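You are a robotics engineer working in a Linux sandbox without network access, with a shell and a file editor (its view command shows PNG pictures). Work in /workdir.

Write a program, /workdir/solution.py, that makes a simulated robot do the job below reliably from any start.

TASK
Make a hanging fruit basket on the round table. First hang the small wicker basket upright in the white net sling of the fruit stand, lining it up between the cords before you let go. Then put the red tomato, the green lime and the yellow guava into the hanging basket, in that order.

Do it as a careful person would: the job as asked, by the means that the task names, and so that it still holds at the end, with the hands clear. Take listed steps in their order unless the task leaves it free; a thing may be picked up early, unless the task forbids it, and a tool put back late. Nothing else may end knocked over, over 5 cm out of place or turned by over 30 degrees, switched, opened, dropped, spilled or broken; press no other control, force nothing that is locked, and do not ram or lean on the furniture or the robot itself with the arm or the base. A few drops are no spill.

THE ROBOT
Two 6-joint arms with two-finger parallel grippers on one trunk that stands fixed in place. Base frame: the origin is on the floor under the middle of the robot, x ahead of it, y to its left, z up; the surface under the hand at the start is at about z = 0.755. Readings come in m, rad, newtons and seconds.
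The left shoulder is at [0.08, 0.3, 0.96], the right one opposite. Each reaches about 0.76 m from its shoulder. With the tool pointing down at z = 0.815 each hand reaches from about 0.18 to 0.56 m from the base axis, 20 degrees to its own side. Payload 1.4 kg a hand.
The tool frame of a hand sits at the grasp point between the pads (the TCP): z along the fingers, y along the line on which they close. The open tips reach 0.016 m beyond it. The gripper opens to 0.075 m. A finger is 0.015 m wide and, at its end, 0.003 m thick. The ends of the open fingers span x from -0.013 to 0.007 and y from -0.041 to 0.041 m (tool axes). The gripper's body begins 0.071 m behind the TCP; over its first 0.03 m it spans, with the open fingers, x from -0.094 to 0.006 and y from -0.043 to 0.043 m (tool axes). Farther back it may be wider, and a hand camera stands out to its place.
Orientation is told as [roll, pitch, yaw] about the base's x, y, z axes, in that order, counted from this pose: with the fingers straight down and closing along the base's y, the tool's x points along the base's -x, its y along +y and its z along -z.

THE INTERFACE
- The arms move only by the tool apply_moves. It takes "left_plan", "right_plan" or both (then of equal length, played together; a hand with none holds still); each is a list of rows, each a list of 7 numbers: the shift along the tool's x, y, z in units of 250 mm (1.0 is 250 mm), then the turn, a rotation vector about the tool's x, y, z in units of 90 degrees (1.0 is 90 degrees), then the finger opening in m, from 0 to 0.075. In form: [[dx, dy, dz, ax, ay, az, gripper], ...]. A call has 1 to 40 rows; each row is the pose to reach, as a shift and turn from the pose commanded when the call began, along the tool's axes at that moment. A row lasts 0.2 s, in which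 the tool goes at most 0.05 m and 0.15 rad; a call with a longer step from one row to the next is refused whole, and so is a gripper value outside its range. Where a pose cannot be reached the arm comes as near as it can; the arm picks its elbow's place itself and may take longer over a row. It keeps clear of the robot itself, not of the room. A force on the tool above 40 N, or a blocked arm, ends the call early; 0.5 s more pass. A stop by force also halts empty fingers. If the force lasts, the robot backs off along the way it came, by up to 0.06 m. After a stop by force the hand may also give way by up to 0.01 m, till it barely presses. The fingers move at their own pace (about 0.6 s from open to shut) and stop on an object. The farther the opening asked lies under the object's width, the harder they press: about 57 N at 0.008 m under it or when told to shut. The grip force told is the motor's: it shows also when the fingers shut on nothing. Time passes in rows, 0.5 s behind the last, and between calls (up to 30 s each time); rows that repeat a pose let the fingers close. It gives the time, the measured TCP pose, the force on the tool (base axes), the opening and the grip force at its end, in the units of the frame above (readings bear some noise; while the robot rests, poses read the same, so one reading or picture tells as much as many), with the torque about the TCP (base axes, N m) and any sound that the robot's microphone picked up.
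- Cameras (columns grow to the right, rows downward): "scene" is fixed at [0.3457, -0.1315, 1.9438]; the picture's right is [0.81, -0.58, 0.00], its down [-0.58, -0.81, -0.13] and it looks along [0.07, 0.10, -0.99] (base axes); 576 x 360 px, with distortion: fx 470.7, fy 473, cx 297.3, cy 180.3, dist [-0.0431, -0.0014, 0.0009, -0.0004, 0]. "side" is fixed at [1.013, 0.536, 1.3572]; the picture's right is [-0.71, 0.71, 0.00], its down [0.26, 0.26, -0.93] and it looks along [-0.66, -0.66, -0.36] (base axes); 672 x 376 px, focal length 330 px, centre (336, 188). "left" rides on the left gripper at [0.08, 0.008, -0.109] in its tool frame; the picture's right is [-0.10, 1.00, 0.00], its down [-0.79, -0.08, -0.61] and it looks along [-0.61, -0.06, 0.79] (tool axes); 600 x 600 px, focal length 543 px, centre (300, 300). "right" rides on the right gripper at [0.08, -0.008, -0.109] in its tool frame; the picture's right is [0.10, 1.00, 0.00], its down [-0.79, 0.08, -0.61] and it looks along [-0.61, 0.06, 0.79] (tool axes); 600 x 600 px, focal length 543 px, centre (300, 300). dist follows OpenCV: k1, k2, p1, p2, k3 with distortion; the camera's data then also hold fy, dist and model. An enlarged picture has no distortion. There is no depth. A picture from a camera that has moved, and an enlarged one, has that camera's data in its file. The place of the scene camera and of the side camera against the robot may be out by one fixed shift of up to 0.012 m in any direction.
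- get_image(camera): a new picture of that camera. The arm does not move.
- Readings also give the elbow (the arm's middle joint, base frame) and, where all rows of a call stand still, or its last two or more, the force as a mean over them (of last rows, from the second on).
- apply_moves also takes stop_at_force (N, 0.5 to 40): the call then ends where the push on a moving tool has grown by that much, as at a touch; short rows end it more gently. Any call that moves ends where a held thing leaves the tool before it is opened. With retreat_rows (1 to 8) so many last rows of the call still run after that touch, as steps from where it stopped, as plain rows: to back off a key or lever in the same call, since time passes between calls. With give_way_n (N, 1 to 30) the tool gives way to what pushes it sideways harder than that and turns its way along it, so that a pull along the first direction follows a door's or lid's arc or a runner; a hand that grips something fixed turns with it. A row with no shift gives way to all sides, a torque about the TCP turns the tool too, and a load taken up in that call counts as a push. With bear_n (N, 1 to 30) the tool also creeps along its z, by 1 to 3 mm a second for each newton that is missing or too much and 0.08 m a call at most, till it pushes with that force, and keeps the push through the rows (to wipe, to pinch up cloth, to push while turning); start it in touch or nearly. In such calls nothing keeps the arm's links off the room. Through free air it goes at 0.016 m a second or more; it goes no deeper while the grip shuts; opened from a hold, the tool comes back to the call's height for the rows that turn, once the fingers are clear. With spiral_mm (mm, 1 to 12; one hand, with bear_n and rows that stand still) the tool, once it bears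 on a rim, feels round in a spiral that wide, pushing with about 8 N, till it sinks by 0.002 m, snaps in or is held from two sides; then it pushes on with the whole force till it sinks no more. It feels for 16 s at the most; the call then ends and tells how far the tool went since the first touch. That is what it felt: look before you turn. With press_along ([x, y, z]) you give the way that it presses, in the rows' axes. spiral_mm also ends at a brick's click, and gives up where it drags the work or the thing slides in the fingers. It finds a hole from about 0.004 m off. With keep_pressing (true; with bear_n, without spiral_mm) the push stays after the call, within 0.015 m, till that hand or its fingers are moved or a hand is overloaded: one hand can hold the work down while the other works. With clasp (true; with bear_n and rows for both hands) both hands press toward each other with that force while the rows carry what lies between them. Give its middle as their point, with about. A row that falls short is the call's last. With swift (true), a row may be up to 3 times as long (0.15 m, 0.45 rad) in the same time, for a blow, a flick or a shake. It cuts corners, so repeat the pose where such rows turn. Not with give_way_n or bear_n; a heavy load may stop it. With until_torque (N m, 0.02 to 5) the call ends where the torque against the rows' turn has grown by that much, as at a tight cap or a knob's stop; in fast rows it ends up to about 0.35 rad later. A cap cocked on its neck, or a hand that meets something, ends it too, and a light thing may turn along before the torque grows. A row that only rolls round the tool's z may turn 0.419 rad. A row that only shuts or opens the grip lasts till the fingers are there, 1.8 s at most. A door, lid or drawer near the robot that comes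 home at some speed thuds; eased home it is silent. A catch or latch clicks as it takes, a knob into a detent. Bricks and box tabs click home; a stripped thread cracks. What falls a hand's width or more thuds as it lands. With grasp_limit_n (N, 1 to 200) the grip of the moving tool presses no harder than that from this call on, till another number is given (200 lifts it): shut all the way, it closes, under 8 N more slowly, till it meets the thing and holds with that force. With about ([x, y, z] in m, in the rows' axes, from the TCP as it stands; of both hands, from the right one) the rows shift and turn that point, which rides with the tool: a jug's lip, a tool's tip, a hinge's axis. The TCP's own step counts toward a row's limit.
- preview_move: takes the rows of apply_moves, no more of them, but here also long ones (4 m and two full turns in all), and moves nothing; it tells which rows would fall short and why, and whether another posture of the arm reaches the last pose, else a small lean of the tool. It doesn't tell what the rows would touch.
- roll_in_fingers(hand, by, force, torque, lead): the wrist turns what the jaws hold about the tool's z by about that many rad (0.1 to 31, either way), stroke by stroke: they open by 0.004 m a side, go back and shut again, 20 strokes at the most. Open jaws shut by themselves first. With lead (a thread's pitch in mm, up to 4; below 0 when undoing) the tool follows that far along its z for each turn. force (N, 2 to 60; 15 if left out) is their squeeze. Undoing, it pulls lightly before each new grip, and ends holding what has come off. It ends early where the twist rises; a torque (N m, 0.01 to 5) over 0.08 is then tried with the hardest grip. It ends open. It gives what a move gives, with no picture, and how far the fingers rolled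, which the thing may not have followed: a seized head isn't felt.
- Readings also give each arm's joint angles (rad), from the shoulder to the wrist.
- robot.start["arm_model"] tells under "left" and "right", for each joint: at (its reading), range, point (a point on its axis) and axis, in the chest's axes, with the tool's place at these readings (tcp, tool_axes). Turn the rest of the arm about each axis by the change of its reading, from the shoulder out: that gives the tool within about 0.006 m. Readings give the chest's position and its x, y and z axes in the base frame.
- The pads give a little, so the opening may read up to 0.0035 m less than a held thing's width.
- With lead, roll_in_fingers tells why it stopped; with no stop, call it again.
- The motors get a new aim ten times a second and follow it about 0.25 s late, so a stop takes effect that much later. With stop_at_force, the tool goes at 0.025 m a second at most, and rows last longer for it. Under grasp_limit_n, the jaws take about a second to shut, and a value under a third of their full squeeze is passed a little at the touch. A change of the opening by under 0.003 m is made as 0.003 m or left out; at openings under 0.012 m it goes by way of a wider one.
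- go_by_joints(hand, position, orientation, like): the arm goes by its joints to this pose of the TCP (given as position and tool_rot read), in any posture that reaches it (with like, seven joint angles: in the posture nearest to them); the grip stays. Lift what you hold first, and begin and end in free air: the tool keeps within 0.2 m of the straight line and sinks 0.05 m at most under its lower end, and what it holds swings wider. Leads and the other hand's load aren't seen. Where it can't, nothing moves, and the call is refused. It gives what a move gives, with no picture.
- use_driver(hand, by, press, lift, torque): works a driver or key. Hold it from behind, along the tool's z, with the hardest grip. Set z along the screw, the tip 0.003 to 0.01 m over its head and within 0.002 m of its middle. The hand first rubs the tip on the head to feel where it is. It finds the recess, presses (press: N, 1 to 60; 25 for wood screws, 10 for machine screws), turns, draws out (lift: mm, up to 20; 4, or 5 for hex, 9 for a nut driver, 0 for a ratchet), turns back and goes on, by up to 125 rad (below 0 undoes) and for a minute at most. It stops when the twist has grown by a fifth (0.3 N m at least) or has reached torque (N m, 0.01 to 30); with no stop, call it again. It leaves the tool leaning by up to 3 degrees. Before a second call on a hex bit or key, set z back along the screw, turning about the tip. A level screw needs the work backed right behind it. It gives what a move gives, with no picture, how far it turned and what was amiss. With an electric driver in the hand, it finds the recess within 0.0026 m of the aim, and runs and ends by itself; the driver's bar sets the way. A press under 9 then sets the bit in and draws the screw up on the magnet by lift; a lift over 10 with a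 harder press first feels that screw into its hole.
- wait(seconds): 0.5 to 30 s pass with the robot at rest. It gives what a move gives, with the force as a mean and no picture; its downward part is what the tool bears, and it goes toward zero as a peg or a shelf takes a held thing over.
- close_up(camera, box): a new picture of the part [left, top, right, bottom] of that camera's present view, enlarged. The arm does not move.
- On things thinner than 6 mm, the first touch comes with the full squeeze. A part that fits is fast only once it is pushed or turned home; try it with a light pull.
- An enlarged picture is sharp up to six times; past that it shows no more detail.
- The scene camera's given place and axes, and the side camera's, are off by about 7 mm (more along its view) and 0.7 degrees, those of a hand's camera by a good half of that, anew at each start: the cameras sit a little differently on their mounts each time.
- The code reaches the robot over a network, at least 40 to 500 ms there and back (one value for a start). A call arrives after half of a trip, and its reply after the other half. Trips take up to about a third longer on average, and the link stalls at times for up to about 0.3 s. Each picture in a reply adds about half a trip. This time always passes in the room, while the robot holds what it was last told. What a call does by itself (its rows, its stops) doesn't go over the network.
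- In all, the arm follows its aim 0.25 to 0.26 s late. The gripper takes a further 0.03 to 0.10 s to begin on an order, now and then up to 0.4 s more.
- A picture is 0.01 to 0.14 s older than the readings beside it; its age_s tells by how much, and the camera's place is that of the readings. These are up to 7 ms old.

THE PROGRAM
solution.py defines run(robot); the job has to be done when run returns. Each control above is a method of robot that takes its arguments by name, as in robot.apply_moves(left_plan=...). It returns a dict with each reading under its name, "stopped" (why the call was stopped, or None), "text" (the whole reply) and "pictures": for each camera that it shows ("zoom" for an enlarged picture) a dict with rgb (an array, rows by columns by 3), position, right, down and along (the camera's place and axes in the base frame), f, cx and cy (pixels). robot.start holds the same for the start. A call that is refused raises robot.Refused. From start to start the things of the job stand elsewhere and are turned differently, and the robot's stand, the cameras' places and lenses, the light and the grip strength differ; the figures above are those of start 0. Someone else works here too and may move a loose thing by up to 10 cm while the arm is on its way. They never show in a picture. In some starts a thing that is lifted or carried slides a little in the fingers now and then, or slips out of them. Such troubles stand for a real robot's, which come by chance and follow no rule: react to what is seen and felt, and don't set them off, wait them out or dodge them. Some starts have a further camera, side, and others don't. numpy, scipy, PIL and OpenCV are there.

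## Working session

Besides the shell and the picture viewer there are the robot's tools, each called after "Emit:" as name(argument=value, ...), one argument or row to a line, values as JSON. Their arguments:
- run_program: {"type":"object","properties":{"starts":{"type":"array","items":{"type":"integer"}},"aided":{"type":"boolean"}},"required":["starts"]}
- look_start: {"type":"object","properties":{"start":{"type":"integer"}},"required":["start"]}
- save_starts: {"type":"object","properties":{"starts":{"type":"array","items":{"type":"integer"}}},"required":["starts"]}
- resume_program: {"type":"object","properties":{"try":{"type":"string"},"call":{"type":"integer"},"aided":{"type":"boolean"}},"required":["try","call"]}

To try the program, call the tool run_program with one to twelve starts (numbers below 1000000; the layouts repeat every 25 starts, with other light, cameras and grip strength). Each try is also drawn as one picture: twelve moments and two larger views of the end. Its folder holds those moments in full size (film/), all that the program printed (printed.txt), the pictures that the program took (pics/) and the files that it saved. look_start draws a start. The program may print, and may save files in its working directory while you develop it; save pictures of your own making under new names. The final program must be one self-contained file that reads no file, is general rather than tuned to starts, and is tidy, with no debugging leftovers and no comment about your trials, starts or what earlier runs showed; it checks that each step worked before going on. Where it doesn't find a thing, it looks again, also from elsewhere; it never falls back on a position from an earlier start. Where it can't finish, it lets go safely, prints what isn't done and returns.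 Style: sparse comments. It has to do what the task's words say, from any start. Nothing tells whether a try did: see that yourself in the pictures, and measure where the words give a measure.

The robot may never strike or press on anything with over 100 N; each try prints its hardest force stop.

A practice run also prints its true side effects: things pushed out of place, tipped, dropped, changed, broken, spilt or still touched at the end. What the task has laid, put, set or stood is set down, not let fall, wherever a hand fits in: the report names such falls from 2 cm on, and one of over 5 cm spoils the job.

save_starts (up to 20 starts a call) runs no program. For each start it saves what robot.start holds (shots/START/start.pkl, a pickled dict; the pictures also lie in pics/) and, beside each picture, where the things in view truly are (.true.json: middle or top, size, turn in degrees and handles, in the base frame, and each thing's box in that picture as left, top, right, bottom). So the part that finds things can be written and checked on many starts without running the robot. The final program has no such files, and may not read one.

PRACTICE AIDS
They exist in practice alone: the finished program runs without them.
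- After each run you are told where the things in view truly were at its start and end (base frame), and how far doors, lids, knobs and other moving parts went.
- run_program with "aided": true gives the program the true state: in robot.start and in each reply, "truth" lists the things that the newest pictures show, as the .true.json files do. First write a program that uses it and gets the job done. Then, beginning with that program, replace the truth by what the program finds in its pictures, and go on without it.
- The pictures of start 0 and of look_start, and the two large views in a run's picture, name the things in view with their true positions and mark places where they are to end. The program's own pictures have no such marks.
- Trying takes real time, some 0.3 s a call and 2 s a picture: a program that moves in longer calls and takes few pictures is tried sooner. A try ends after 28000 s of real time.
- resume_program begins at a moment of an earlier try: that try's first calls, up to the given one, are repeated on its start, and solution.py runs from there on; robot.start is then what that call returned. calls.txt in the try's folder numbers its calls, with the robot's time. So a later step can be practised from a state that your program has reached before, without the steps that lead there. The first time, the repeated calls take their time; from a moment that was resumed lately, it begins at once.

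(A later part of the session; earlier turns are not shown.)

View /tmp/m0.png

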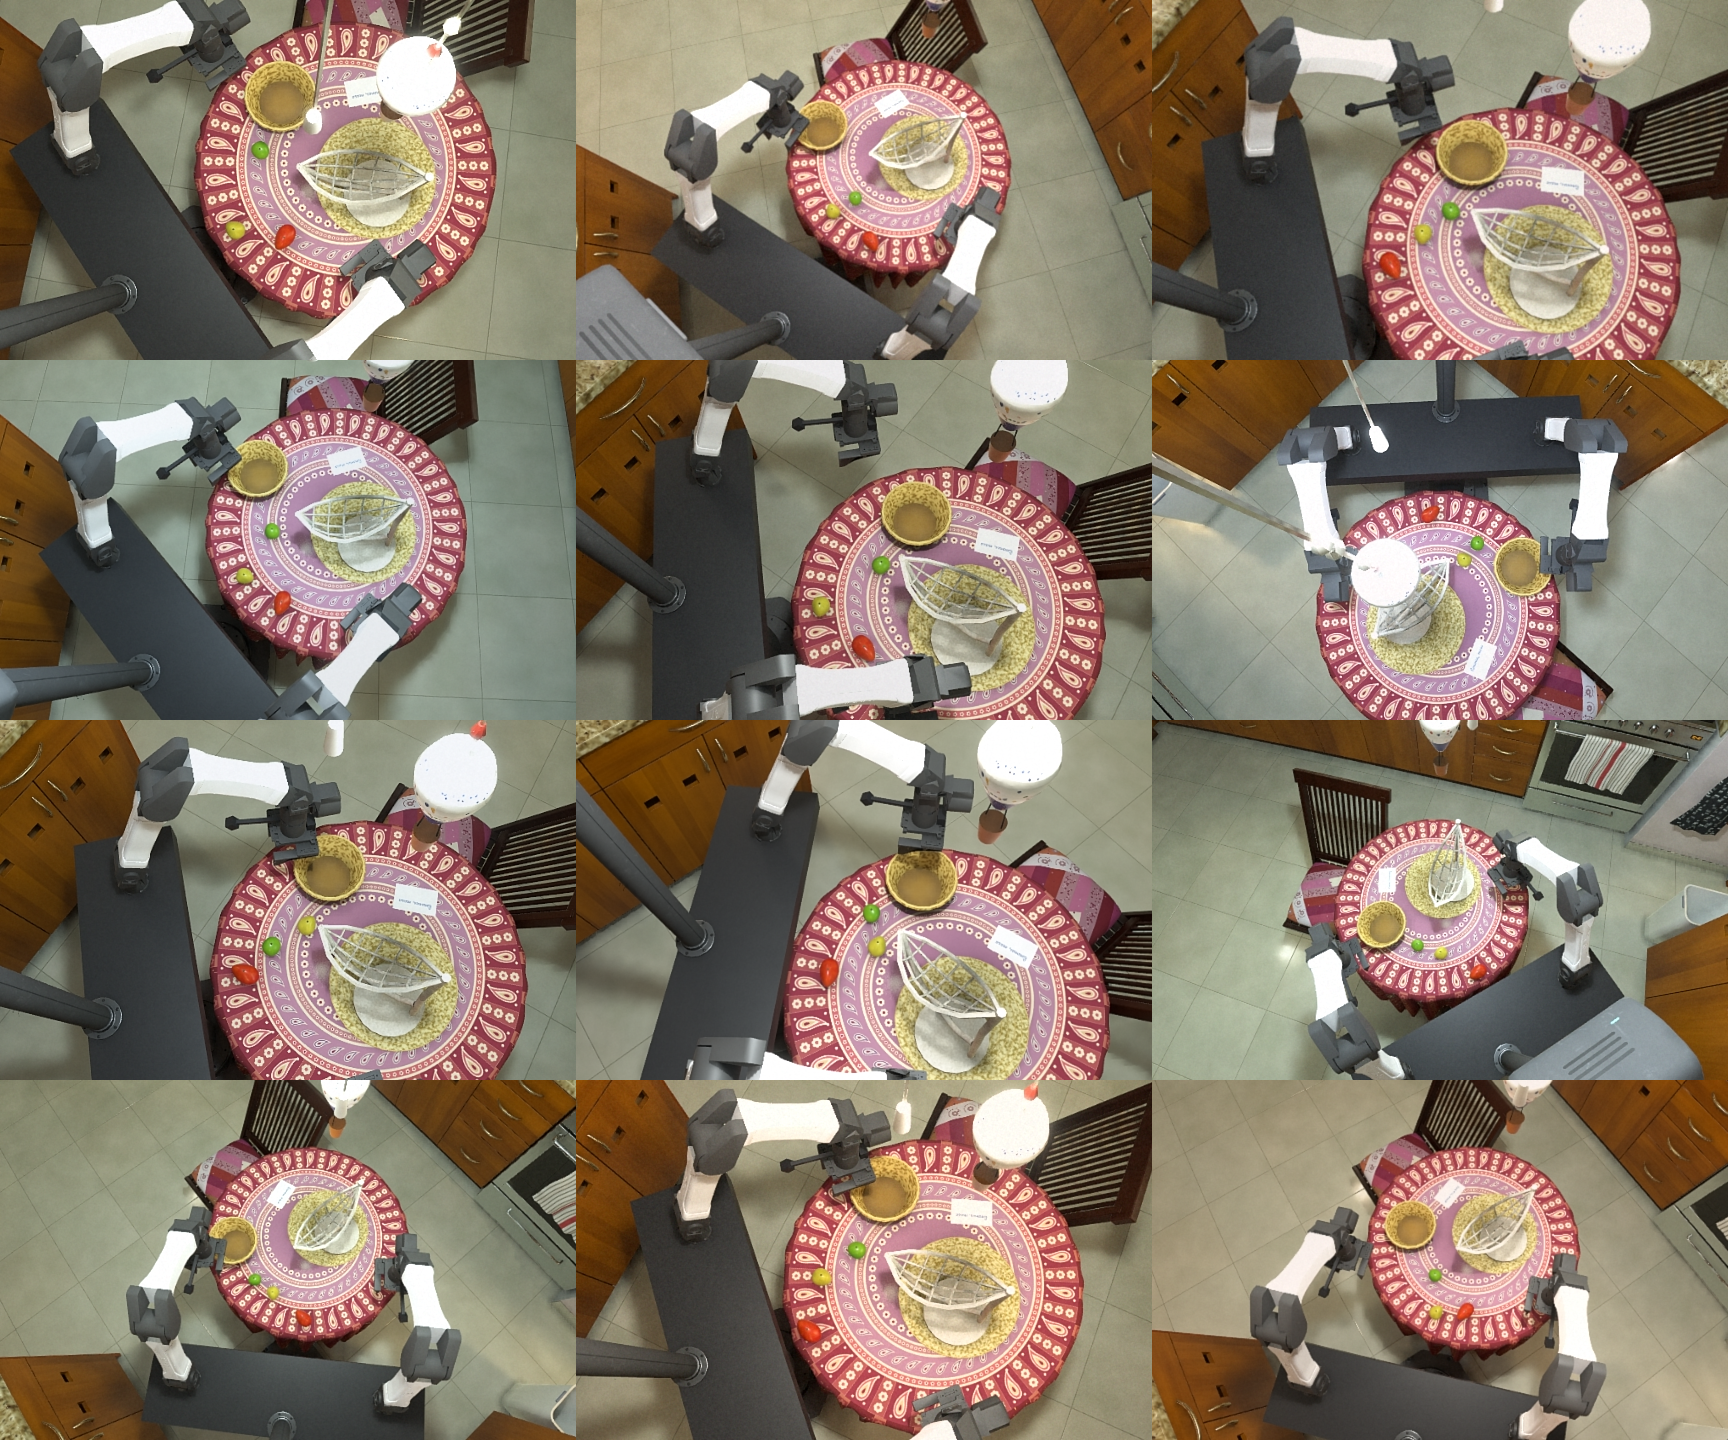

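```bash
cd /workdir; cat > solution.py <<'E'
def run(robot):
    T={t['name']:t for t in robot.start['truth']} if isinstance(robot.start['truth'],list) else robot.start['truth']
    print(robot.start['truth'])
    print(robot.start.keys())
    r=robot.close_up(camera='side',box=[225,140,365,310])
    print(r['text'], {k:(v if k!='rgb' else v.shape) for k,v in r['pictures']['zoom'].items()})
    r=robot.close_up(camera='side',box=[320,260,430,360])
    r=robot.close_up(camera='scene',box=[285,125,445,245])
    r=robot.close_up(camera='scene',box=[230,45,330,145])
    print(r['text'], {k:(v if k!='rgb' else v.shape) for k,v in r['pictures']['zoom'].items()})
    r=robot.apply_moves(left_plan=[[0,0,-0.1,0,0,0,0.075]])
    print(r['text'],r.keys(),r['pictures'].keys())
    r=robot.preview_move(left_plan=[[-1,-1,-1,0,0,0,0.075],[-3,-1,-1,0,0,0,0.075]])
    print(r)
E
```

```text
(no output)
```

Emit:
run_program(
  starts=[0],
  aided=true,
)

```text
start 0: the program ran to its end; ended at 2 s after 6 calls; force stops 0; side effects: none; picture: runs/003_start0/film.png
truly, at the start (base frame, m): bread basket middle [0.53, 0.17, 0.789], turned -48.0 degrees; macrame banana stand middle [0.543, -0.119, 0.939], turned 135.0 degrees; plum tomato middle [0.334, -0.116, 0.778], turned 18.0 degrees; lime middle [0.412, 0.096, 0.777], turned 79.0 degrees; guava middle [0.245, -0.028, 0.777], turned -75.0 degrees; straw mat middle [0.61, -0.128, 0.757], turned 135.0 degrees; shopping note middle [0.731, 0.066, 0.755], its own corners [[0.796, 0.075, 0.755], [0.696, 0.121, 0.755], [0.666, 0.058, 0.755], [0.766, 0.011, 0.756]], 100% lying open
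truly, at the end (base frame, m): bread basket middle [0.53, 0.17, 0.789], turned -48.0 degrees; macrame banana stand middle [0.543, -0.119, 0.939], turned 135.0 degrees; plum tomato middle [0.334, -0.116, 0.778], turned 18.0 degrees; lime middle [0.412, 0.096, 0.777], turned 79.0 degrees; guava middle [0.245, -0.028, 0.777], turned -75.0 degrees; straw mat middle [0.61, -0.128, 0.757], turned 135.0 degrees; shopping note middle [0.731, 0.066, 0.755], its own corners [[0.796, 0.075, 0.755], [0.696, 0.121, 0.755], [0.666, 0.058, 0.755], [0.766, 0.011, 0.756]], 100% lying open
 [0.1959, 0.2999, 1.197]
right_position: [0.3987, -0.3, 0.8846]
right_tool_rot: [-0.007, -0.007, 0.011]
right_wrist_force: [0.4, -0.5, -0.3]
right_moment: [-0.01, -0.05, -0.02]
right_opening: 0.075
right_gripper_force: 0.1
right_joint angles: [0.005, 0.468, 0.0, 1.627, 1.04, 1.578, -0.005]
right_elbow: [0.199, -0.299, 1.1961]
left joints allow a turn about the tool's z of: [2.094, -2.094]
chest position: [0.0001, -0.0001, 0.9599]
chest axes: [[1.0, 0.0, 0.0], [0.0, 1.0, 0.0], [0.0, 0.0, 1.0]] dict_keys(['stopped', 'text', 't', 'left_position', 'left_tool_rot', 'left_wrist_force', 'left_moment', 'left_opening', 'left_gripper_force', 'left_joint angles', 'left_elbow', 'right_position', 'right_tool_rot', 'right_wrist_force', 'right_moment', 'right_opening', 'right_gripper_force', 'right_joint angles', 'right_elbow', "left joints allow a turn about the tool's z of", 'chest position', 'chest axes', 'truth', 'pictures']) dict_keys([])
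{'stopped': None, 'text': 'left hand would fall short: row 1, 2 (row 1: joint 4 at its end (1 is at the shoulder); short by 0.332 m and 0.0 rad; no clear posture reaches the last pose from here)', 'left hand would fall short': 'row 1, 2 (row 1: joint 4 at its end (1 is at the shoulder); short by 0.332 m and 0.0 rad; no clear posture reaches the last pose from here)', 'truth': [{'name': 'bread basket', 'centre': [0.53, 0.17, 0.789], 'size': [0.176, 0.167, 0.067], 'yaw': -48.0, 'tilt': 0, 'foot_top_z': [0.755, 0.822]}, {'name': 'macrame banana stand', 'centre': [0.543, -0.119, 0.939], 'size': [0.294, 0.17, 0.36], 'yaw': 135.0, 'tilt': 0, 'foot_top_z': [0.759, 1.119]}, {'name': 'plum tomato', 'centre': [0.334, -0.116, 0.778], 'size': [0.072, 0.048, 0.046], 'yaw': 18.0, 'tilt': 0, 'foot_top_z': [0.755, 0.801]}, {'name': 'lime', 'centre': [0.412, 0.096, 0.777], 'size': [0.048, 0.045, 0.044], 'yaw': 79.0, 'tilt': 0, 'foot_top_z': [0.755, 0.799]}, {'name': 'guava', 'centre': [0.245, -0.028, 0.777], 'size': [0.052, 0.046, 0.045], 'yaw': -75.0, 'tilt': 0, 'foot_top_z': [0.755, 0.8]}, {'name': 'straw mat', 'centre': [0.61, -0.128, 0.757], 'size': [0.31, 0.31, 0.004], 'yaw': 135.0, 'tilt': 0, 'foot_top_z': [0.755, 0.759]}, {'name': 'shopping note', 'centre': [0.731, 0.066, 0.755], 'corners': [[0.666, 0.058, 0.755], [0.766, 0.011, 0.756], [0.796, 0.075, 0.755], [0.696, 0.121, 0.755]], 'top_z': 0.756, 'own_corners': [[0.796, 0.075, 0.755], [0.696, 0.121, 0.755], [0.666, 0.058, 0.755], [0.766, 0.011, 0.756]], 'lies_open': 1.0}], 'pictures': {}}
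```

View /tmp/m1.png

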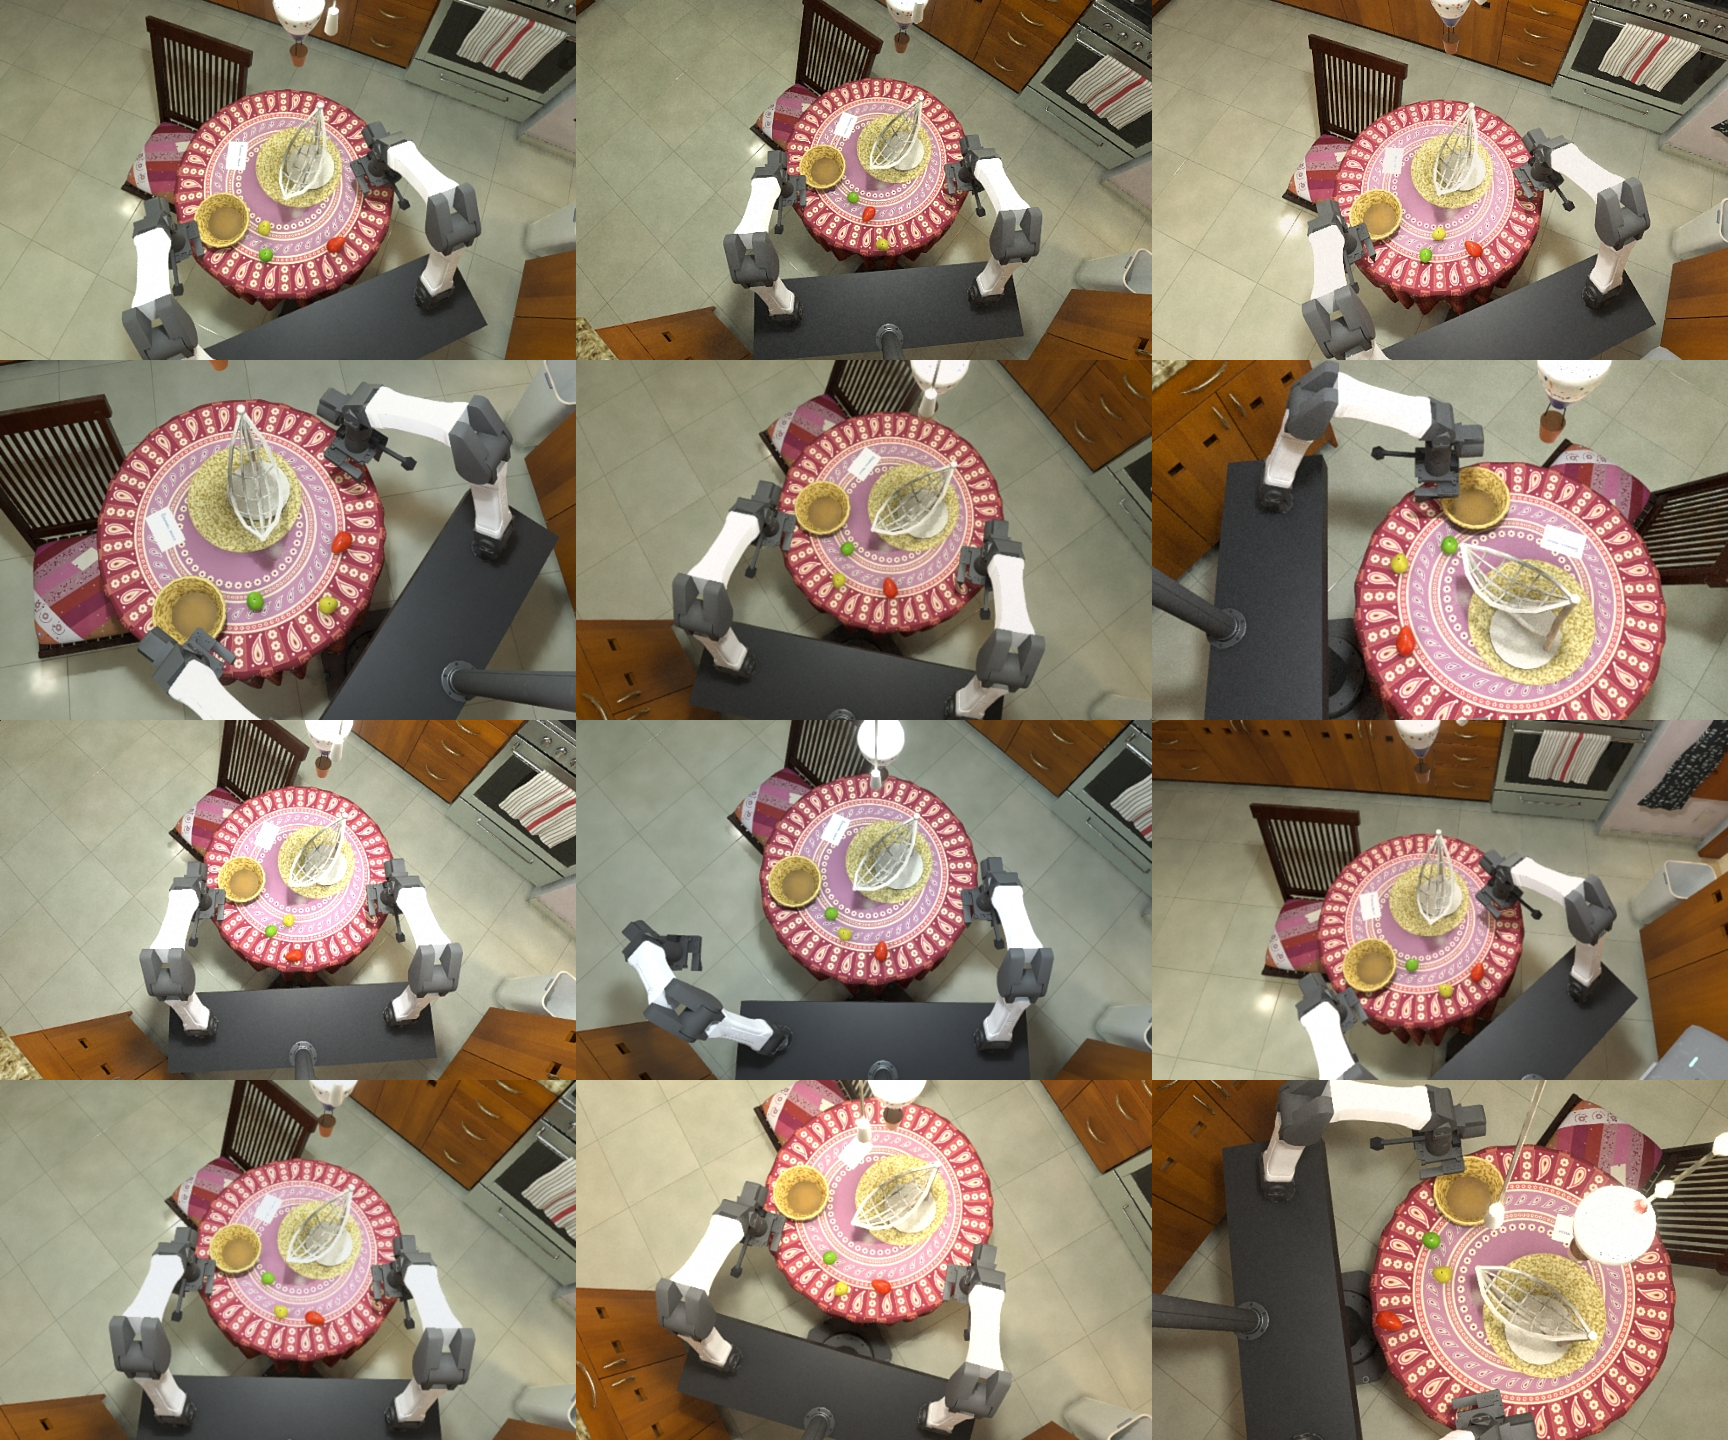

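```bash
cd /workdir; ls -R runs/003_start0; cat runs/003_start0/calls.txt; head -c 6000 runs/003_start0/printed.txt | tail -c 4500
```

```text
runs/003_start0:
calls.txt
film
film.png
pics
printed.txt
solution.py

runs/003_start0/film:
00_0s.png
01_0s.png
02_0s.png
03_0s.png
04_0s.png
05_0s.png
06_2s.png
07_2s.png
08_2s.png
09_2s.png
10_2s.png
11_2s.png

runs/003_start0/pics:
000_left.json
000_left.png
000_right.json
000_right.png
000_scene.json
000_scene.png
000_side.json
000_side.png
001_zoom.json
001_zoom.png
002_zoom.json
002_zoom.png
003_zoom.json
003_zoom.png
004_zoom.json
004_zoom.png
1 0.1 s close_up
2 0.5 s close_up
3 0.8 s close_up
4 1.0 s close_up
5 2.1 s apply_moves
6 2.2 s preview_move
'name': 'lime', 'centre': [0.412, 0.096, 0.777], 'size': [0.048, 0.045, 0.044], 'yaw': 79.0, 'tilt': 0, 'foot_top_z': [0.755, 0.799]}, {'name': 'guava', 'centre': [0.245, -0.028, 0.777], 'size': [0.052, 0.046, 0.045], 'yaw': -75.0, 'tilt': 0, 'foot_top_z': [0.755, 0.8]}, {'name': 'straw mat', 'centre': [0.61, -0.128, 0.757], 'size': [0.31, 0.31, 0.004], 'yaw': 135.0, 'tilt': 0, 'foot_top_z': [0.755, 0.759]}, {'name': 'shopping note', 'centre': [0.731, 0.066, 0.755], 'corners': [[0.666, 0.058, 0.755], [0.766, 0.011, 0.756], [0.796, 0.075, 0.755], [0.696, 0.121, 0.755]], 'top_z': 0.756, 'own_corners': [[0.796, 0.075, 0.755], [0.696, 0.121, 0.755], [0.666, 0.058, 0.755], [0.766, 0.011, 0.756]], 'lies_open': 1.0}]
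dict_keys(['stopped', 'text', 't', 'left_position', 'left_tool_rot', 'left_wrist_force', 'left_moment', 'left_opening', 'left_gripper_force', 'left_joint angles', 'left_elbow', 'right_position', 'right_tool_rot', 'right_wrist_force', 'right_moment', 'right_opening', 'right_gripper_force', 'right_joint angles', 'right_elbow', 'chest position', 'chest axes', 'truth', 'pictures', 'arm_model'])
2.21 times; it has an f, cx and cy of its own {'position': array([1.013 , 0.536 , 1.3572]), 'right': array([-0.7079,  0.7063,  0.    ]), 'down': array([ 0.255 ,  0.2556, -0.9326]), 'along': array([-0.6587, -0.6601, -0.361 ]), 'f': 729.0, 'cx': 426.7, 'cy': 106.2, 'age_s': 0.028, 'rgb': (376, 672, 3)}
3.58 times; it has an f, cx and cy of its own {'position': array([ 0.3457, -0.1315,  1.9438]), 'right': array([ 0.8137, -0.5813,  0.    ]), 'down': array([-0.5765, -0.8069, -0.1287]), 'along': array([ 0.0748,  0.1047, -0.9917]), 'f': 1683.6, 'cx': 350.1, 'cy': 484.0, 'age_s': 0.037, 'rgb': (358, 576, 3)}
t: 2.1
left_position: [0.3954, 0.3012, 0.9049]
left_tool_rot: [0.002, 0.016, -0.002]
left_wrist_force: [0.0, -0.1, -3.2]
left_moment: [0.0, -0.06, -0.03]
left_opening: 0.075
left_gripper_force: 0.0
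left_joint angles: [-0.002, 0.457, 0.0, 1.564, 1.136, 1.574, -0.003]
left_elbow: [0.1959, 0.2999, 1.197]
right_position: [0.3987, -0.3, 0.8846]
right_tool_rot: [-0.007, -0.007, 0.011]
right_wrist_force: [0.4, -0.5, -0.3]
right_moment: [-0.01, -0.05, -0.02]
right_opening: 0.075
right_gripper_force: 0.1
right_joint angles: [0.005, 0.468, 0.0, 1.627, 1.04, 1.578, -0.005]
right_elbow: [0.199, -0.299, 1.1961]
left joints allow a turn about the tool's z of: [2.094, -2.094]
chest position: [0.0001, -0.0001, 0.9599]
chest axes: [[1.0, 0.0, 0.0], [0.0, 1.0, 0.0], [0.0, 0.0, 1.0]] dict_keys(['stopped', 'text', 't', 'left_position', 'left_tool_rot', 'left_wrist_force', 'left_moment', 'left_opening', 'left_gripper_force', 'left_joint angles', 'left_elbow', 'right_position', 'right_tool_rot', 'right_wrist_force', 'right_moment', 'right_opening', 'right_gripper_force', 'right_joint angles', 'right_elbow', "left joints allow a turn about the tool's z of", 'chest position', 'chest axes', 'truth', 'pictures']) dict_keys([])
{'stopped': None, 'text': 'left hand would fall short: row 1, 2 (row 1: joint 4 at its end (1 is at the shoulder); short by 0.332 m and 0.0 rad; no clear posture reaches the last pose from here)', 'left hand would fall short': 'row 1, 2 (row 1: joint 4 at its end (1 is at the shoulder); short by 0.332 m and 0.0 rad; no clear posture reaches the last pose from here)', 'truth': [{'name': 'bread basket', 'centre': [0.53, 0.17, 0.789], 'size': [0.176, 0.167, 0.067], 'yaw': -48.0, 'tilt': 0, 'foot_top_z': [0.755, 0.822]}, {'name': 'macrame banana stand', 'centre': [0.543, -0.119, 0.939], 'size': [0.294, 0.17, 0.36], 'yaw': 135.0, 'tilt': 0, 'foot_top_z': [0.759, 1.119]}, {'name': 'plum tomato', 'centre': [0.334, -0.116, 0.778], 'size': [0.072, 0.048, 0.046], 'yaw': 18.0, 'tilt':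 0, 'foot_top_z': [0.755, 0.801]}, {'name': 'lime', 'centre': [0.412, 0.096, 0.777], 'size': [0.048, 0.045, 0.044], 'yaw': 79.0, 'tilt': 0, 'foot_top_z': [0.755, 0.799]}, {'name': 'guava', 'centre': [0.245, -0.028, 0.777], 'size': [0.052, 0.046, 0.045], 'yaw': -75.0, 'tilt': 0, 'foot_top_z': [0.755, 0.8]}, {'name': 'straw mat', 'centre': [0.61, -0.128, 0.757], 'size': [0.31, 0.31, 0.004], 'yaw': 135.0, 'tilt': 0, 'foot_top_z': [0.755, 0.759]}, {'name': 'shopping note', 'centre': [0.731, 0.066, 0.755], 'corners': [[0.666, 0.058, 0.755], [0.766, 0.011, 0.756], [0.796, 0.075, 0.755], [0.696, 0.121, 0.755]], 'top_z': 0.756, 'own_corners': [[0.796, 0.075, 0.755], [0.696, 0.121, 0.755], [0.666, 0.058, 0.755], [0.766, 0.011, 0.756]], 'lies_open': 1.0}], 'pictures': {}}
```

View /workdir/runs/003_start0/pics/001_zoom.png

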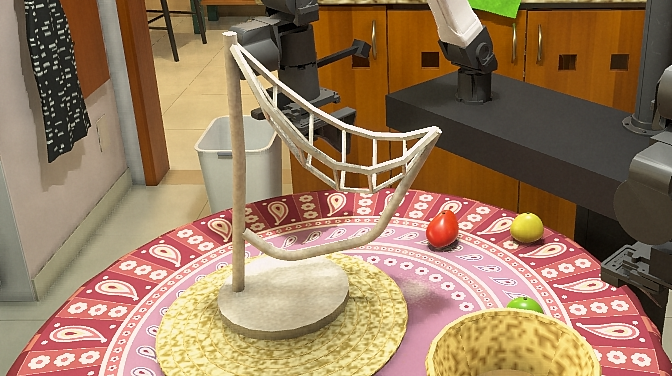

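View /workdir/runs/003_start0/pics/002_zoom.png

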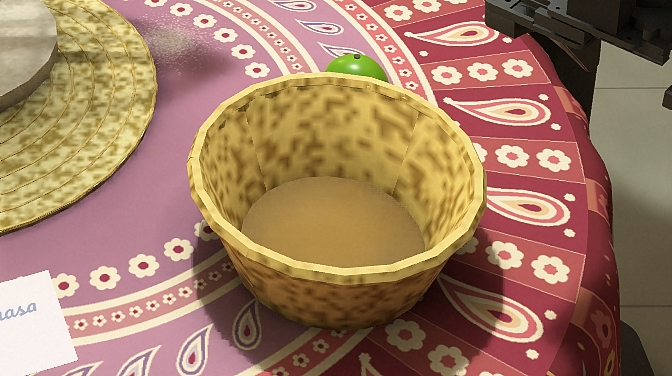

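View /workdir/runs/003_start0/pics/003_zoom.png

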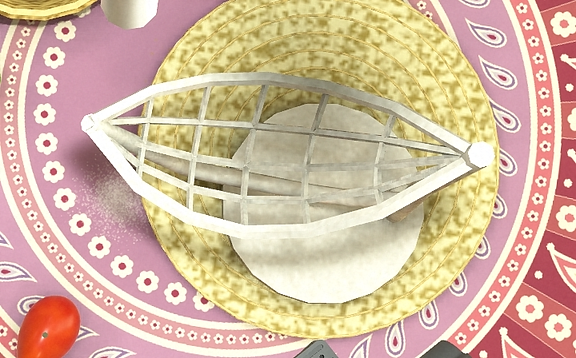

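View /workdir/runs/003_start0/film.png

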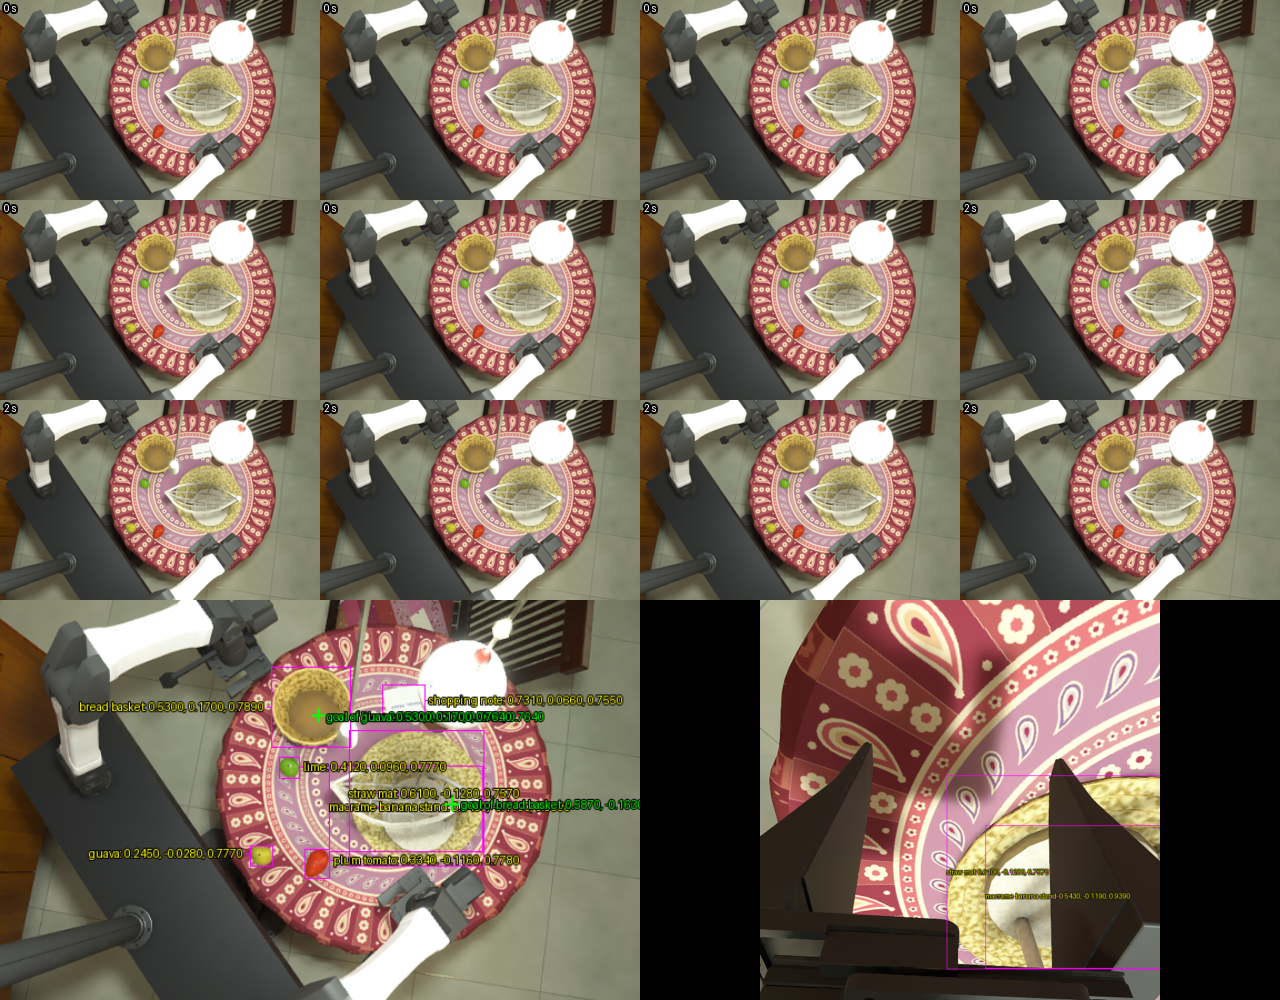

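```bash
cd /workdir; python3 -c "
import pickle
from PIL import Image
W=Image.new('RGB',(672*3,376*3))
for i in range(9):
    W.paste(Image.open(f'shots/{i+1}/pics/000_side.png'),(672*(i%3),376*(i//3)))
W.save('/tmp/m.png')
for s in range(40):
    p=pickle.load(open(f'shots/{s}/start.pkl','rb'))['pictures']['side']; print(s,p['position'],p['along'],p['f'])
"
cat > solution.py <<'E'
import numpy as np
def proj(p,X):
    d=np.asarray(X)-p['position']; z=d@p['along']
    return np.stack([p['cx']+p['f']*(d@p['right'])/z,p['cy']+p['f']*(d@p['down'])/z],-1)
def zoom(robot,cam,pts):
    p=robot.start['pictures'][cam]
    uv=proj(p,pts); lo=uv.min(0)-3; hi=uv.max(0)+3
    h,w=p['rgb'].shape[:2]
    box=[int(max(0,lo[0])),int(max(0,lo[1])),int(min(w,hi[0])),int(min(h,hi[1]))]
    return robot.close_up(camera=cam,box=box)
def run(robot):
    T={t['name']:t for t in robot.start['truth']}
    c=np.array(T['macrame banana stand']['centre'])
    u=np.array([-1,1,0])/2**.5; v=np.array([-1,-1,0])/2**.5
    pts=[c+a*u+b*v+[0,0,z] for a,b,z in [(-.15,0,.19),(.15,0,.09),(0,.07,0),(0,-.07,0),(0,0,-.03)]]
    for cam in ('scene','side'):
        zoom(robot,cam,pts)
    b=np.array(T['bread basket']['centre'])
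    pts=[b+[.09*np.cos(a),.09*np.sin(a),z] for a in np.arange(0,6.3,.5) for z in (-.03,.035)]
    for cam in ('scene','side'):
        zoom(robot,cam,pts)
E
```

```text
0 [1.013  0.536  1.3572] [-0.6587 -0.6601 -0.361 ] 329.6
1 [0.9828 0.6205 1.3929] [-0.5561 -0.7197 -0.4156] 317.9
2 [1.2505 0.1905 1.3923] [-0.9014 -0.2016 -0.3832] 345.3
3 [ 1.449  -0.6351  1.3719] [-0.8216  0.5321 -0.2044] 516.5
4 [1.0361 0.5048 1.3457] [-0.6748 -0.6513 -0.3471] 329.3
5 [ 1.7163 -0.8224  1.5394] [-0.8169  0.5088 -0.2716] 516.5
6 [1.2383 0.2724 1.2142] [-0.9444 -0.2814 -0.1698] 332.1
7 [1.0759 0.4578 1.2838] [-0.7882 -0.5512 -0.2738] 325.4
8 [1.2406 0.1354 1.295 ] [-0.9511 -0.1564 -0.2665] 331.8
9 [ 1.2825 -0.0098  1.3587] [-0.9496  0.0223 -0.3126] 368.3
10 [ 1.2634 -0.0654  1.3094] [-0.9619  0.1    -0.2544] 357.6
11 [0.9887 0.6187 1.3467] [-0.5399 -0.7637 -0.354 ] 327.3
12 [ 1.2045 -0.3385  1.2668] [-0.9141  0.3712 -0.1633] 379.9
13 [1.0399 0.5136 1.432 ] [-0.6488 -0.6125 -0.4516] 327.3
14 [ 1.2706 -0.236   1.2925] [-0.9353  0.2823 -0.2133] 370.8
15 [ 1.3111 -0.0404  1.2646] [-0.9768  0.0646 -0.204 ] 348.5
16 [1.3591 0.698  1.4154] [-0.7474 -0.5908 -0.304 ] 485.0
17 [1.2399 0.2426 1.3675] [-0.9076 -0.2261 -0.3538] 340.3
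18 [1.1404 0.4167 1.3796] [-0.7791 -0.4933 -0.3869] 327.4
19 [1.1876 0.4279 1.4674] [-0.8343 -0.2859 -0.4714] 355.6
20 [1.1779 0.2574 1.3933] [-0.8465 -0.3491 -0.4018] 328.8
21 [ 1.0953 -0.5714  1.2416] [-0.7353  0.6683 -0.1127] 399.5
22 [1.3546 0.1219 1.2201] [-0.98   -0.1052 -0.1686] 336.1
23 [ 1.578  -0.2829  1.4186] [-0.9364  0.2324 -0.2629] 516.5
24 [1.5191 0.5092 1.3631] [-0.8752 -0.4123 -0.2532] 493.3
25 [ 1.5525 -1.131   1.4001] [-0.6881  0.7029 -0.1802] 516.5
26 [1.2769 0.1732 1.3152] [-0.9399 -0.1807 -0.2898] 336.5
27 [1.2829 0.0255 1.3637] [-0.9434 -0.0253 -0.3307] 357.3
28 [ 1.3443 -0.8051  1.2826] [-0.7302  0.6714 -0.1268] 516.5
29 [0.8763 0.6389 1.3338] [-0.472  -0.8189 -0.3266] 341.1
30 [ 1.1913 -0.1453  1.3674] [-0.9396  0.1558 -0.3049] 384.2
31 [ 1.1088 -0.4657  1.2739] [-0.8053  0.5718 -0.1566] 400.6
32 [ 1.5603 -0.1443  1.3469] [-0.9718  0.1146 -0.2059] 516.5
33 [0.8771 0.6334 1.3701] [-0.4903 -0.7866 -0.3753] 331.7
34 [ 1.4433 -0.5602  1.5552] [-0.8053  0.465  -0.3678] 516.5
35 [1.2508 0.216  1.2682] [-0.9471 -0.2164 -0.2371] 330.8
36 [1.1057 0.466  1.422 ] [-0.6931 -0.5661 -0.4463] 321.1
37 [ 1.1755 -0.3468  1.3587] [-0.8819  0.3802 -0.2786] 401.7
38 [1.0656 0.5362 1.3355] [-0.6912 -0.6385 -0.3386] 325.1
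39 [1.5155 0.4343 1.4989] [-0.862  -0.3431 -0.3731] 497.6
```

View /tmp/m.png

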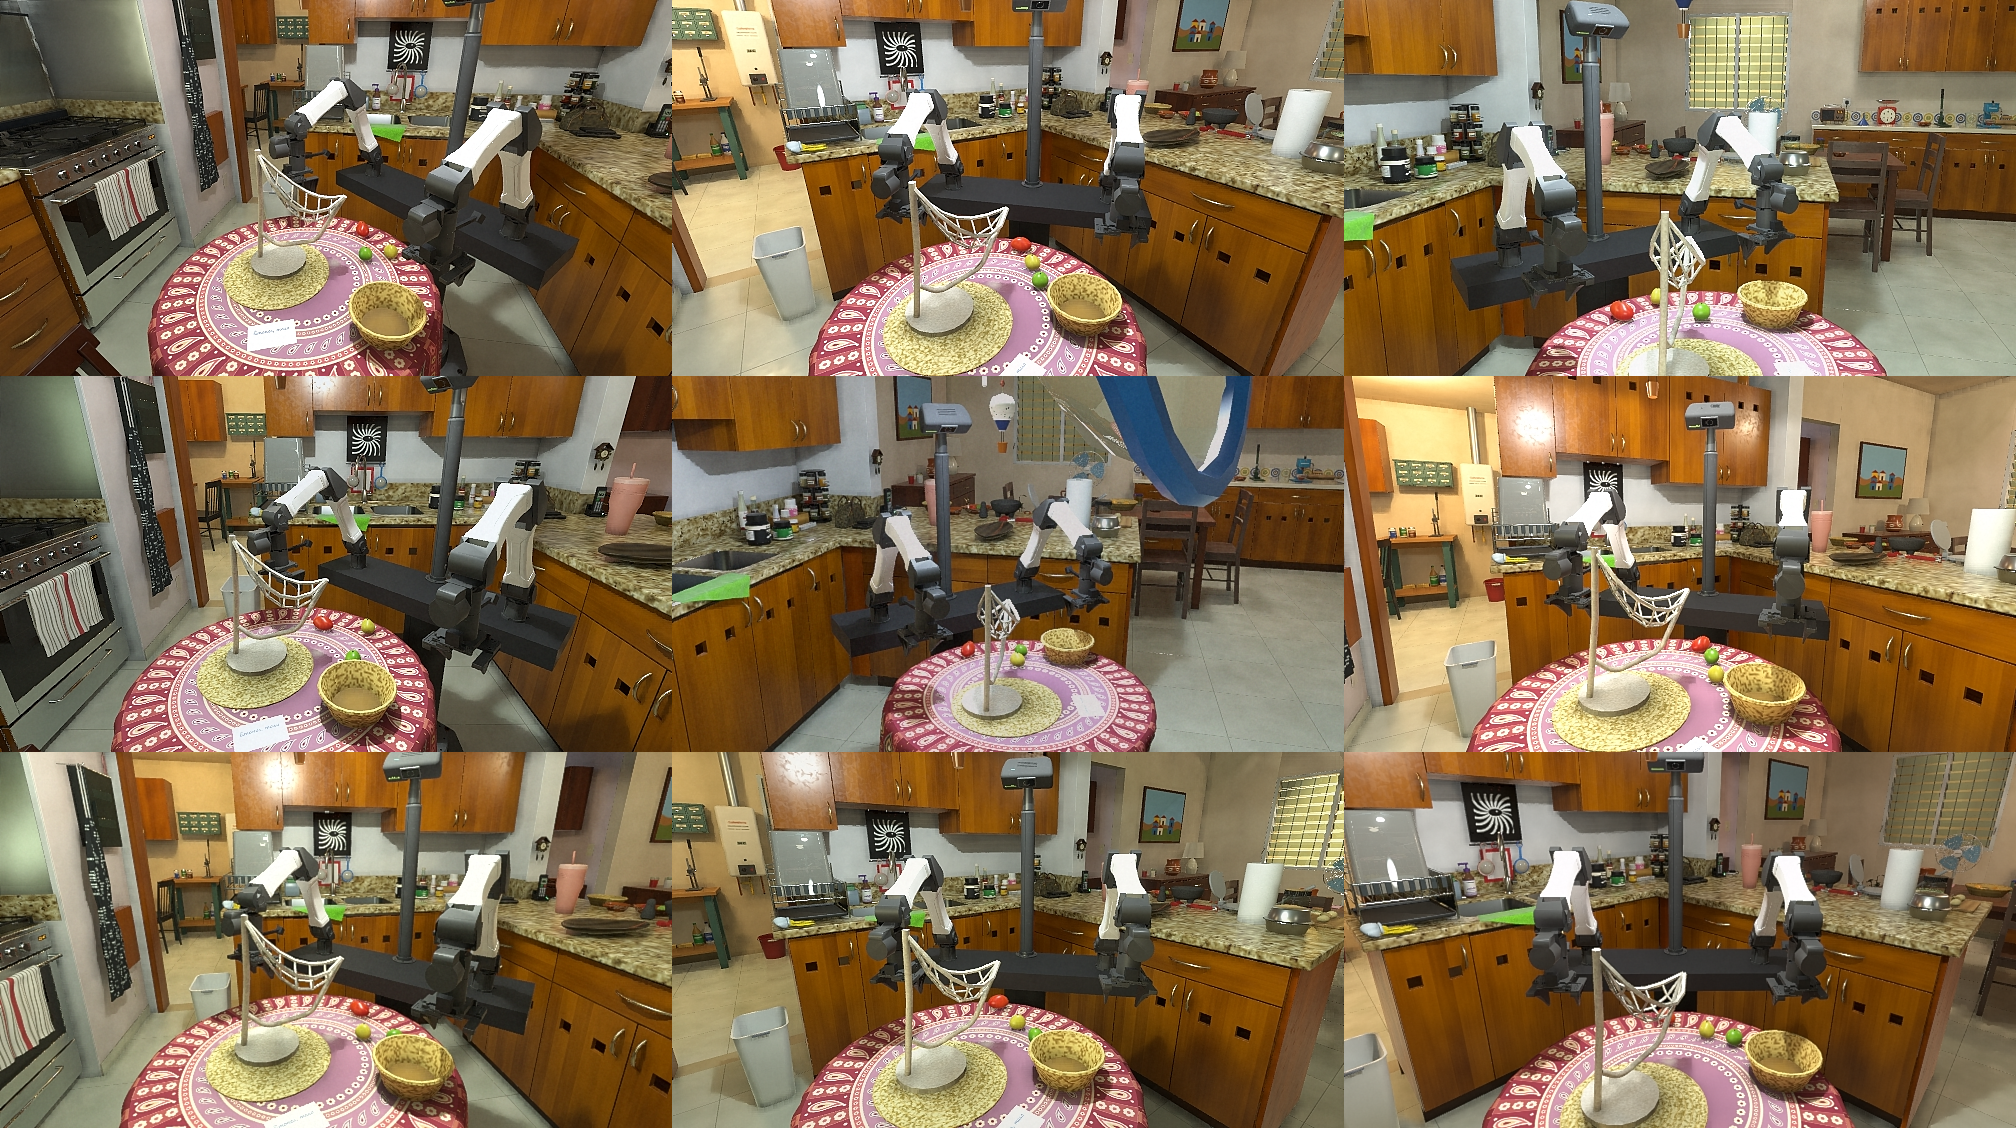

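Emit:
run_program(
  starts=[0,4,8,15],
  aided=true,
)

```text
start 0: the program ran to its end; ended at 1 s after 4 calls; force stops 0; side effects: none; picture: runs/004_start0/film.png
truly, at the start (base frame, m): bread basket middle [0.53, 0.17, 0.789], turned -48.0 degrees; macrame banana stand middle [0.543, -0.119, 0.939], turned 135.0 degrees; plum tomato middle [0.334, -0.116, 0.778], turned 18.0 degrees; lime middle [0.412, 0.096, 0.777], turned 79.0 degrees; guava middle [0.245, -0.028, 0.777], turned -75.0 degrees; straw mat middle [0.61, -0.128, 0.757], turned 135.0 degrees; shopping note middle [0.731, 0.066, 0.755], its own corners [[0.796, 0.075, 0.755], [0.696, 0.121, 0.755], [0.666, 0.058, 0.755], [0.766, 0.011, 0.756]], 100% lying open
truly, at the end (base frame, m): bread basket middle [0.53, 0.17, 0.789], turned -48.0 degrees; macrame banana stand middle [0.543, -0.119, 0.939], turned 135.0 degrees; plum tomato middle [0.334, -0.116, 0.778], turned 18.0 degrees; lime middle [0.412, 0.096, 0.777], turned 79.0 degrees; guava middle [0.245, -0.028, 0.777], turned -75.0 degrees; straw mat middle [0.61, -0.128, 0.757], turned 135.0 degrees; shopping note middle [0.731, 0.066, 0.755], its own corners [[0.796, 0.075, 0.755], [0.696, 0.121, 0.755], [0.666, 0.058, 0.755], [0.766, 0.011, 0.756]], 100% lying open

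start 4: the program ran to its end; ended at 3 s after 4 calls; force stops 0; side effects: none; picture: runs/004_start4/film.png
truly, at the start (base frame, m): bread basket middle [0.566, 0.127, 0.789], turned 135.0 degrees; macrame banana stand middle [0.578, -0.154, 0.939], turned 135.0 degrees; plum tomato middle [0.38, -0.179, 0.778], turned 116.0 degrees; lime middle [0.455, 0.018, 0.777], turned -172.0 degrees; guava middle [0.291, -0.061, 0.777], turned 68.0 degrees; straw mat middle [0.646, -0.164, 0.757], turned 135.0 degrees
truly, at the end (base frame, m): bread basket middle [0.566, 0.127, 0.789], turned 135.0 degrees; macrame banana stand middle [0.578, -0.154, 0.939], turned 135.0 degrees; plum tomato middle [0.38, -0.179, 0.778], turned 116.0 degrees; lime middle [0.455, 0.018, 0.777], turned -172.0 degrees; guava middle [0.291, -0.061, 0.777], turned 68.0 degrees; straw mat middle [0.646, -0.164, 0.757], turned 135.0 degrees

start 8: the program ran to its end; ended at 2 s after 4 calls; force stops 0; side effects: none; picture: runs/004_start8/film.png
truly, at the start (base frame, m): bread basket middle [0.545, 0.161, 0.789], turned -41.0 degrees; macrame banana stand middle [0.543, -0.119, 0.939], turned 135.0 degrees; plum tomato middle [0.231, -0.065, 0.778], turned -86.0 degrees; lime middle [0.421, 0.079, 0.777], turned 7.0 degrees; guava middle [0.355, 0.018, 0.777], turned -100.0 degrees; straw mat middle [0.61, -0.128, 0.757], turned 135.0 degrees; shopping note middle [0.731, 0.066, 0.755], its own corners [[0.796, 0.075, 0.755], [0.696, 0.121, 0.755], [0.666, 0.058, 0.755], [0.766, 0.011, 0.756]], 100% lying open
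truly, at the end (base frame, m): bread basket middle [0.545, 0.161, 0.789], turned -41.0 degrees; macrame banana stand middle [0.543, -0.119, 0.939], turned 135.0 degrees; plum tomato middle [0.231, -0.065, 0.778], turned -86.0 degrees; lime middle [0.421, 0.079, 0.777], turned 7.0 degrees; guava middle [0.355, 0.018, 0.777], turned -100.0 degrees; straw mat middle [0.61, -0.128, 0.757], turned 135.0 degrees; shopping note middle [0.731, 0.066, 0.755], its own corners [[0.796, 0.075, 0.755], [0.696, 0.121, 0.755], [0.666, 0.058, 0.755], [0.766, 0.011, 0.756]], 100% lying open

start 15: the program ran to its end; ended at 1 s after 4 calls; force stops 0; side effects: none; picture: runs/004_start15/film.png
truly, at the start (base frame, m): bread basket middle [0.558, 0.234, 0.789], turned 154.0 degrees; macrame banana stand middle [0.578, -0.083, 0.939], turned 135.0 degrees; plum tomato middle [0.358, -0.133, 0.778], turned -97.0 degrees; lime middle [0.45, 0.117, 0.777], turned 124.0 degrees; guava middle [0.294, 0.018, 0.777], turned 47.0 degrees; straw mat middle [0.646, -0.093, 0.757], turned 135.0 degrees; shopping note middle [0.766, 0.102, 0.755], its own corners [[0.831, 0.11, 0.755], [0.731, 0.157, 0.755], [0.702, 0.093, 0.755], [0.801, 0.047, 0.756]], 100% lying open
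truly, at the end (base frame, m): bread basket middle [0.558, 0.234, 0.789], turned 154.0 degrees; macrame banana stand middle [0.578, -0.083, 0.939], turned 135.0 degrees; plum tomato middle [0.358, -0.133, 0.778], turned -97.0 degrees; lime middle [0.45, 0.117, 0.777], turned 124.0 degrees; guava middle [0.294, 0.018, 0.777], turned 47.0 degrees; straw mat middle [0.646, -0.093, 0.757], turned 135.0 degrees; shopping note middle [0.766, 0.102, 0.755], its own corners [[0.831, 0.11, 0.755], [0.731, 0.157, 0.755], [0.702, 0.093, 0.755], [0.801, 0.047, 0.756]], 100% lying open
```

```bash
cd /workdir; python3 -c "
from PIL import Image
W=Image.new('RGB',(672*2+576,376*3))
for i,s in enumerate([0,4,8,15]):
    a=Image.open(f'runs/004_start{s}/pics/001_zoom.png'); b=Image.open(f'runs/004_start{s}/pics/002_zoom.png')
    print(a.size,b.size)
W=Image.new('RGB',(672+576,376*4))
for i,s in enumerate([0,4,8,15]):
    a=Image.open(f'runs/004_start{s}/pics/001_zoom.png'); b=Image.open(f'runs/004_start{s}/pics/002_zoom.png')
    W.paste(a,(0,376*i)); W.paste(b,(576,376*i))
W.save('/tmp/m.png')
"
```

```text
(576, 358) (672, 376)
(576, 358) (672, 376)
(576, 358) (672, 376)
(576, 358) (672, 376)
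```

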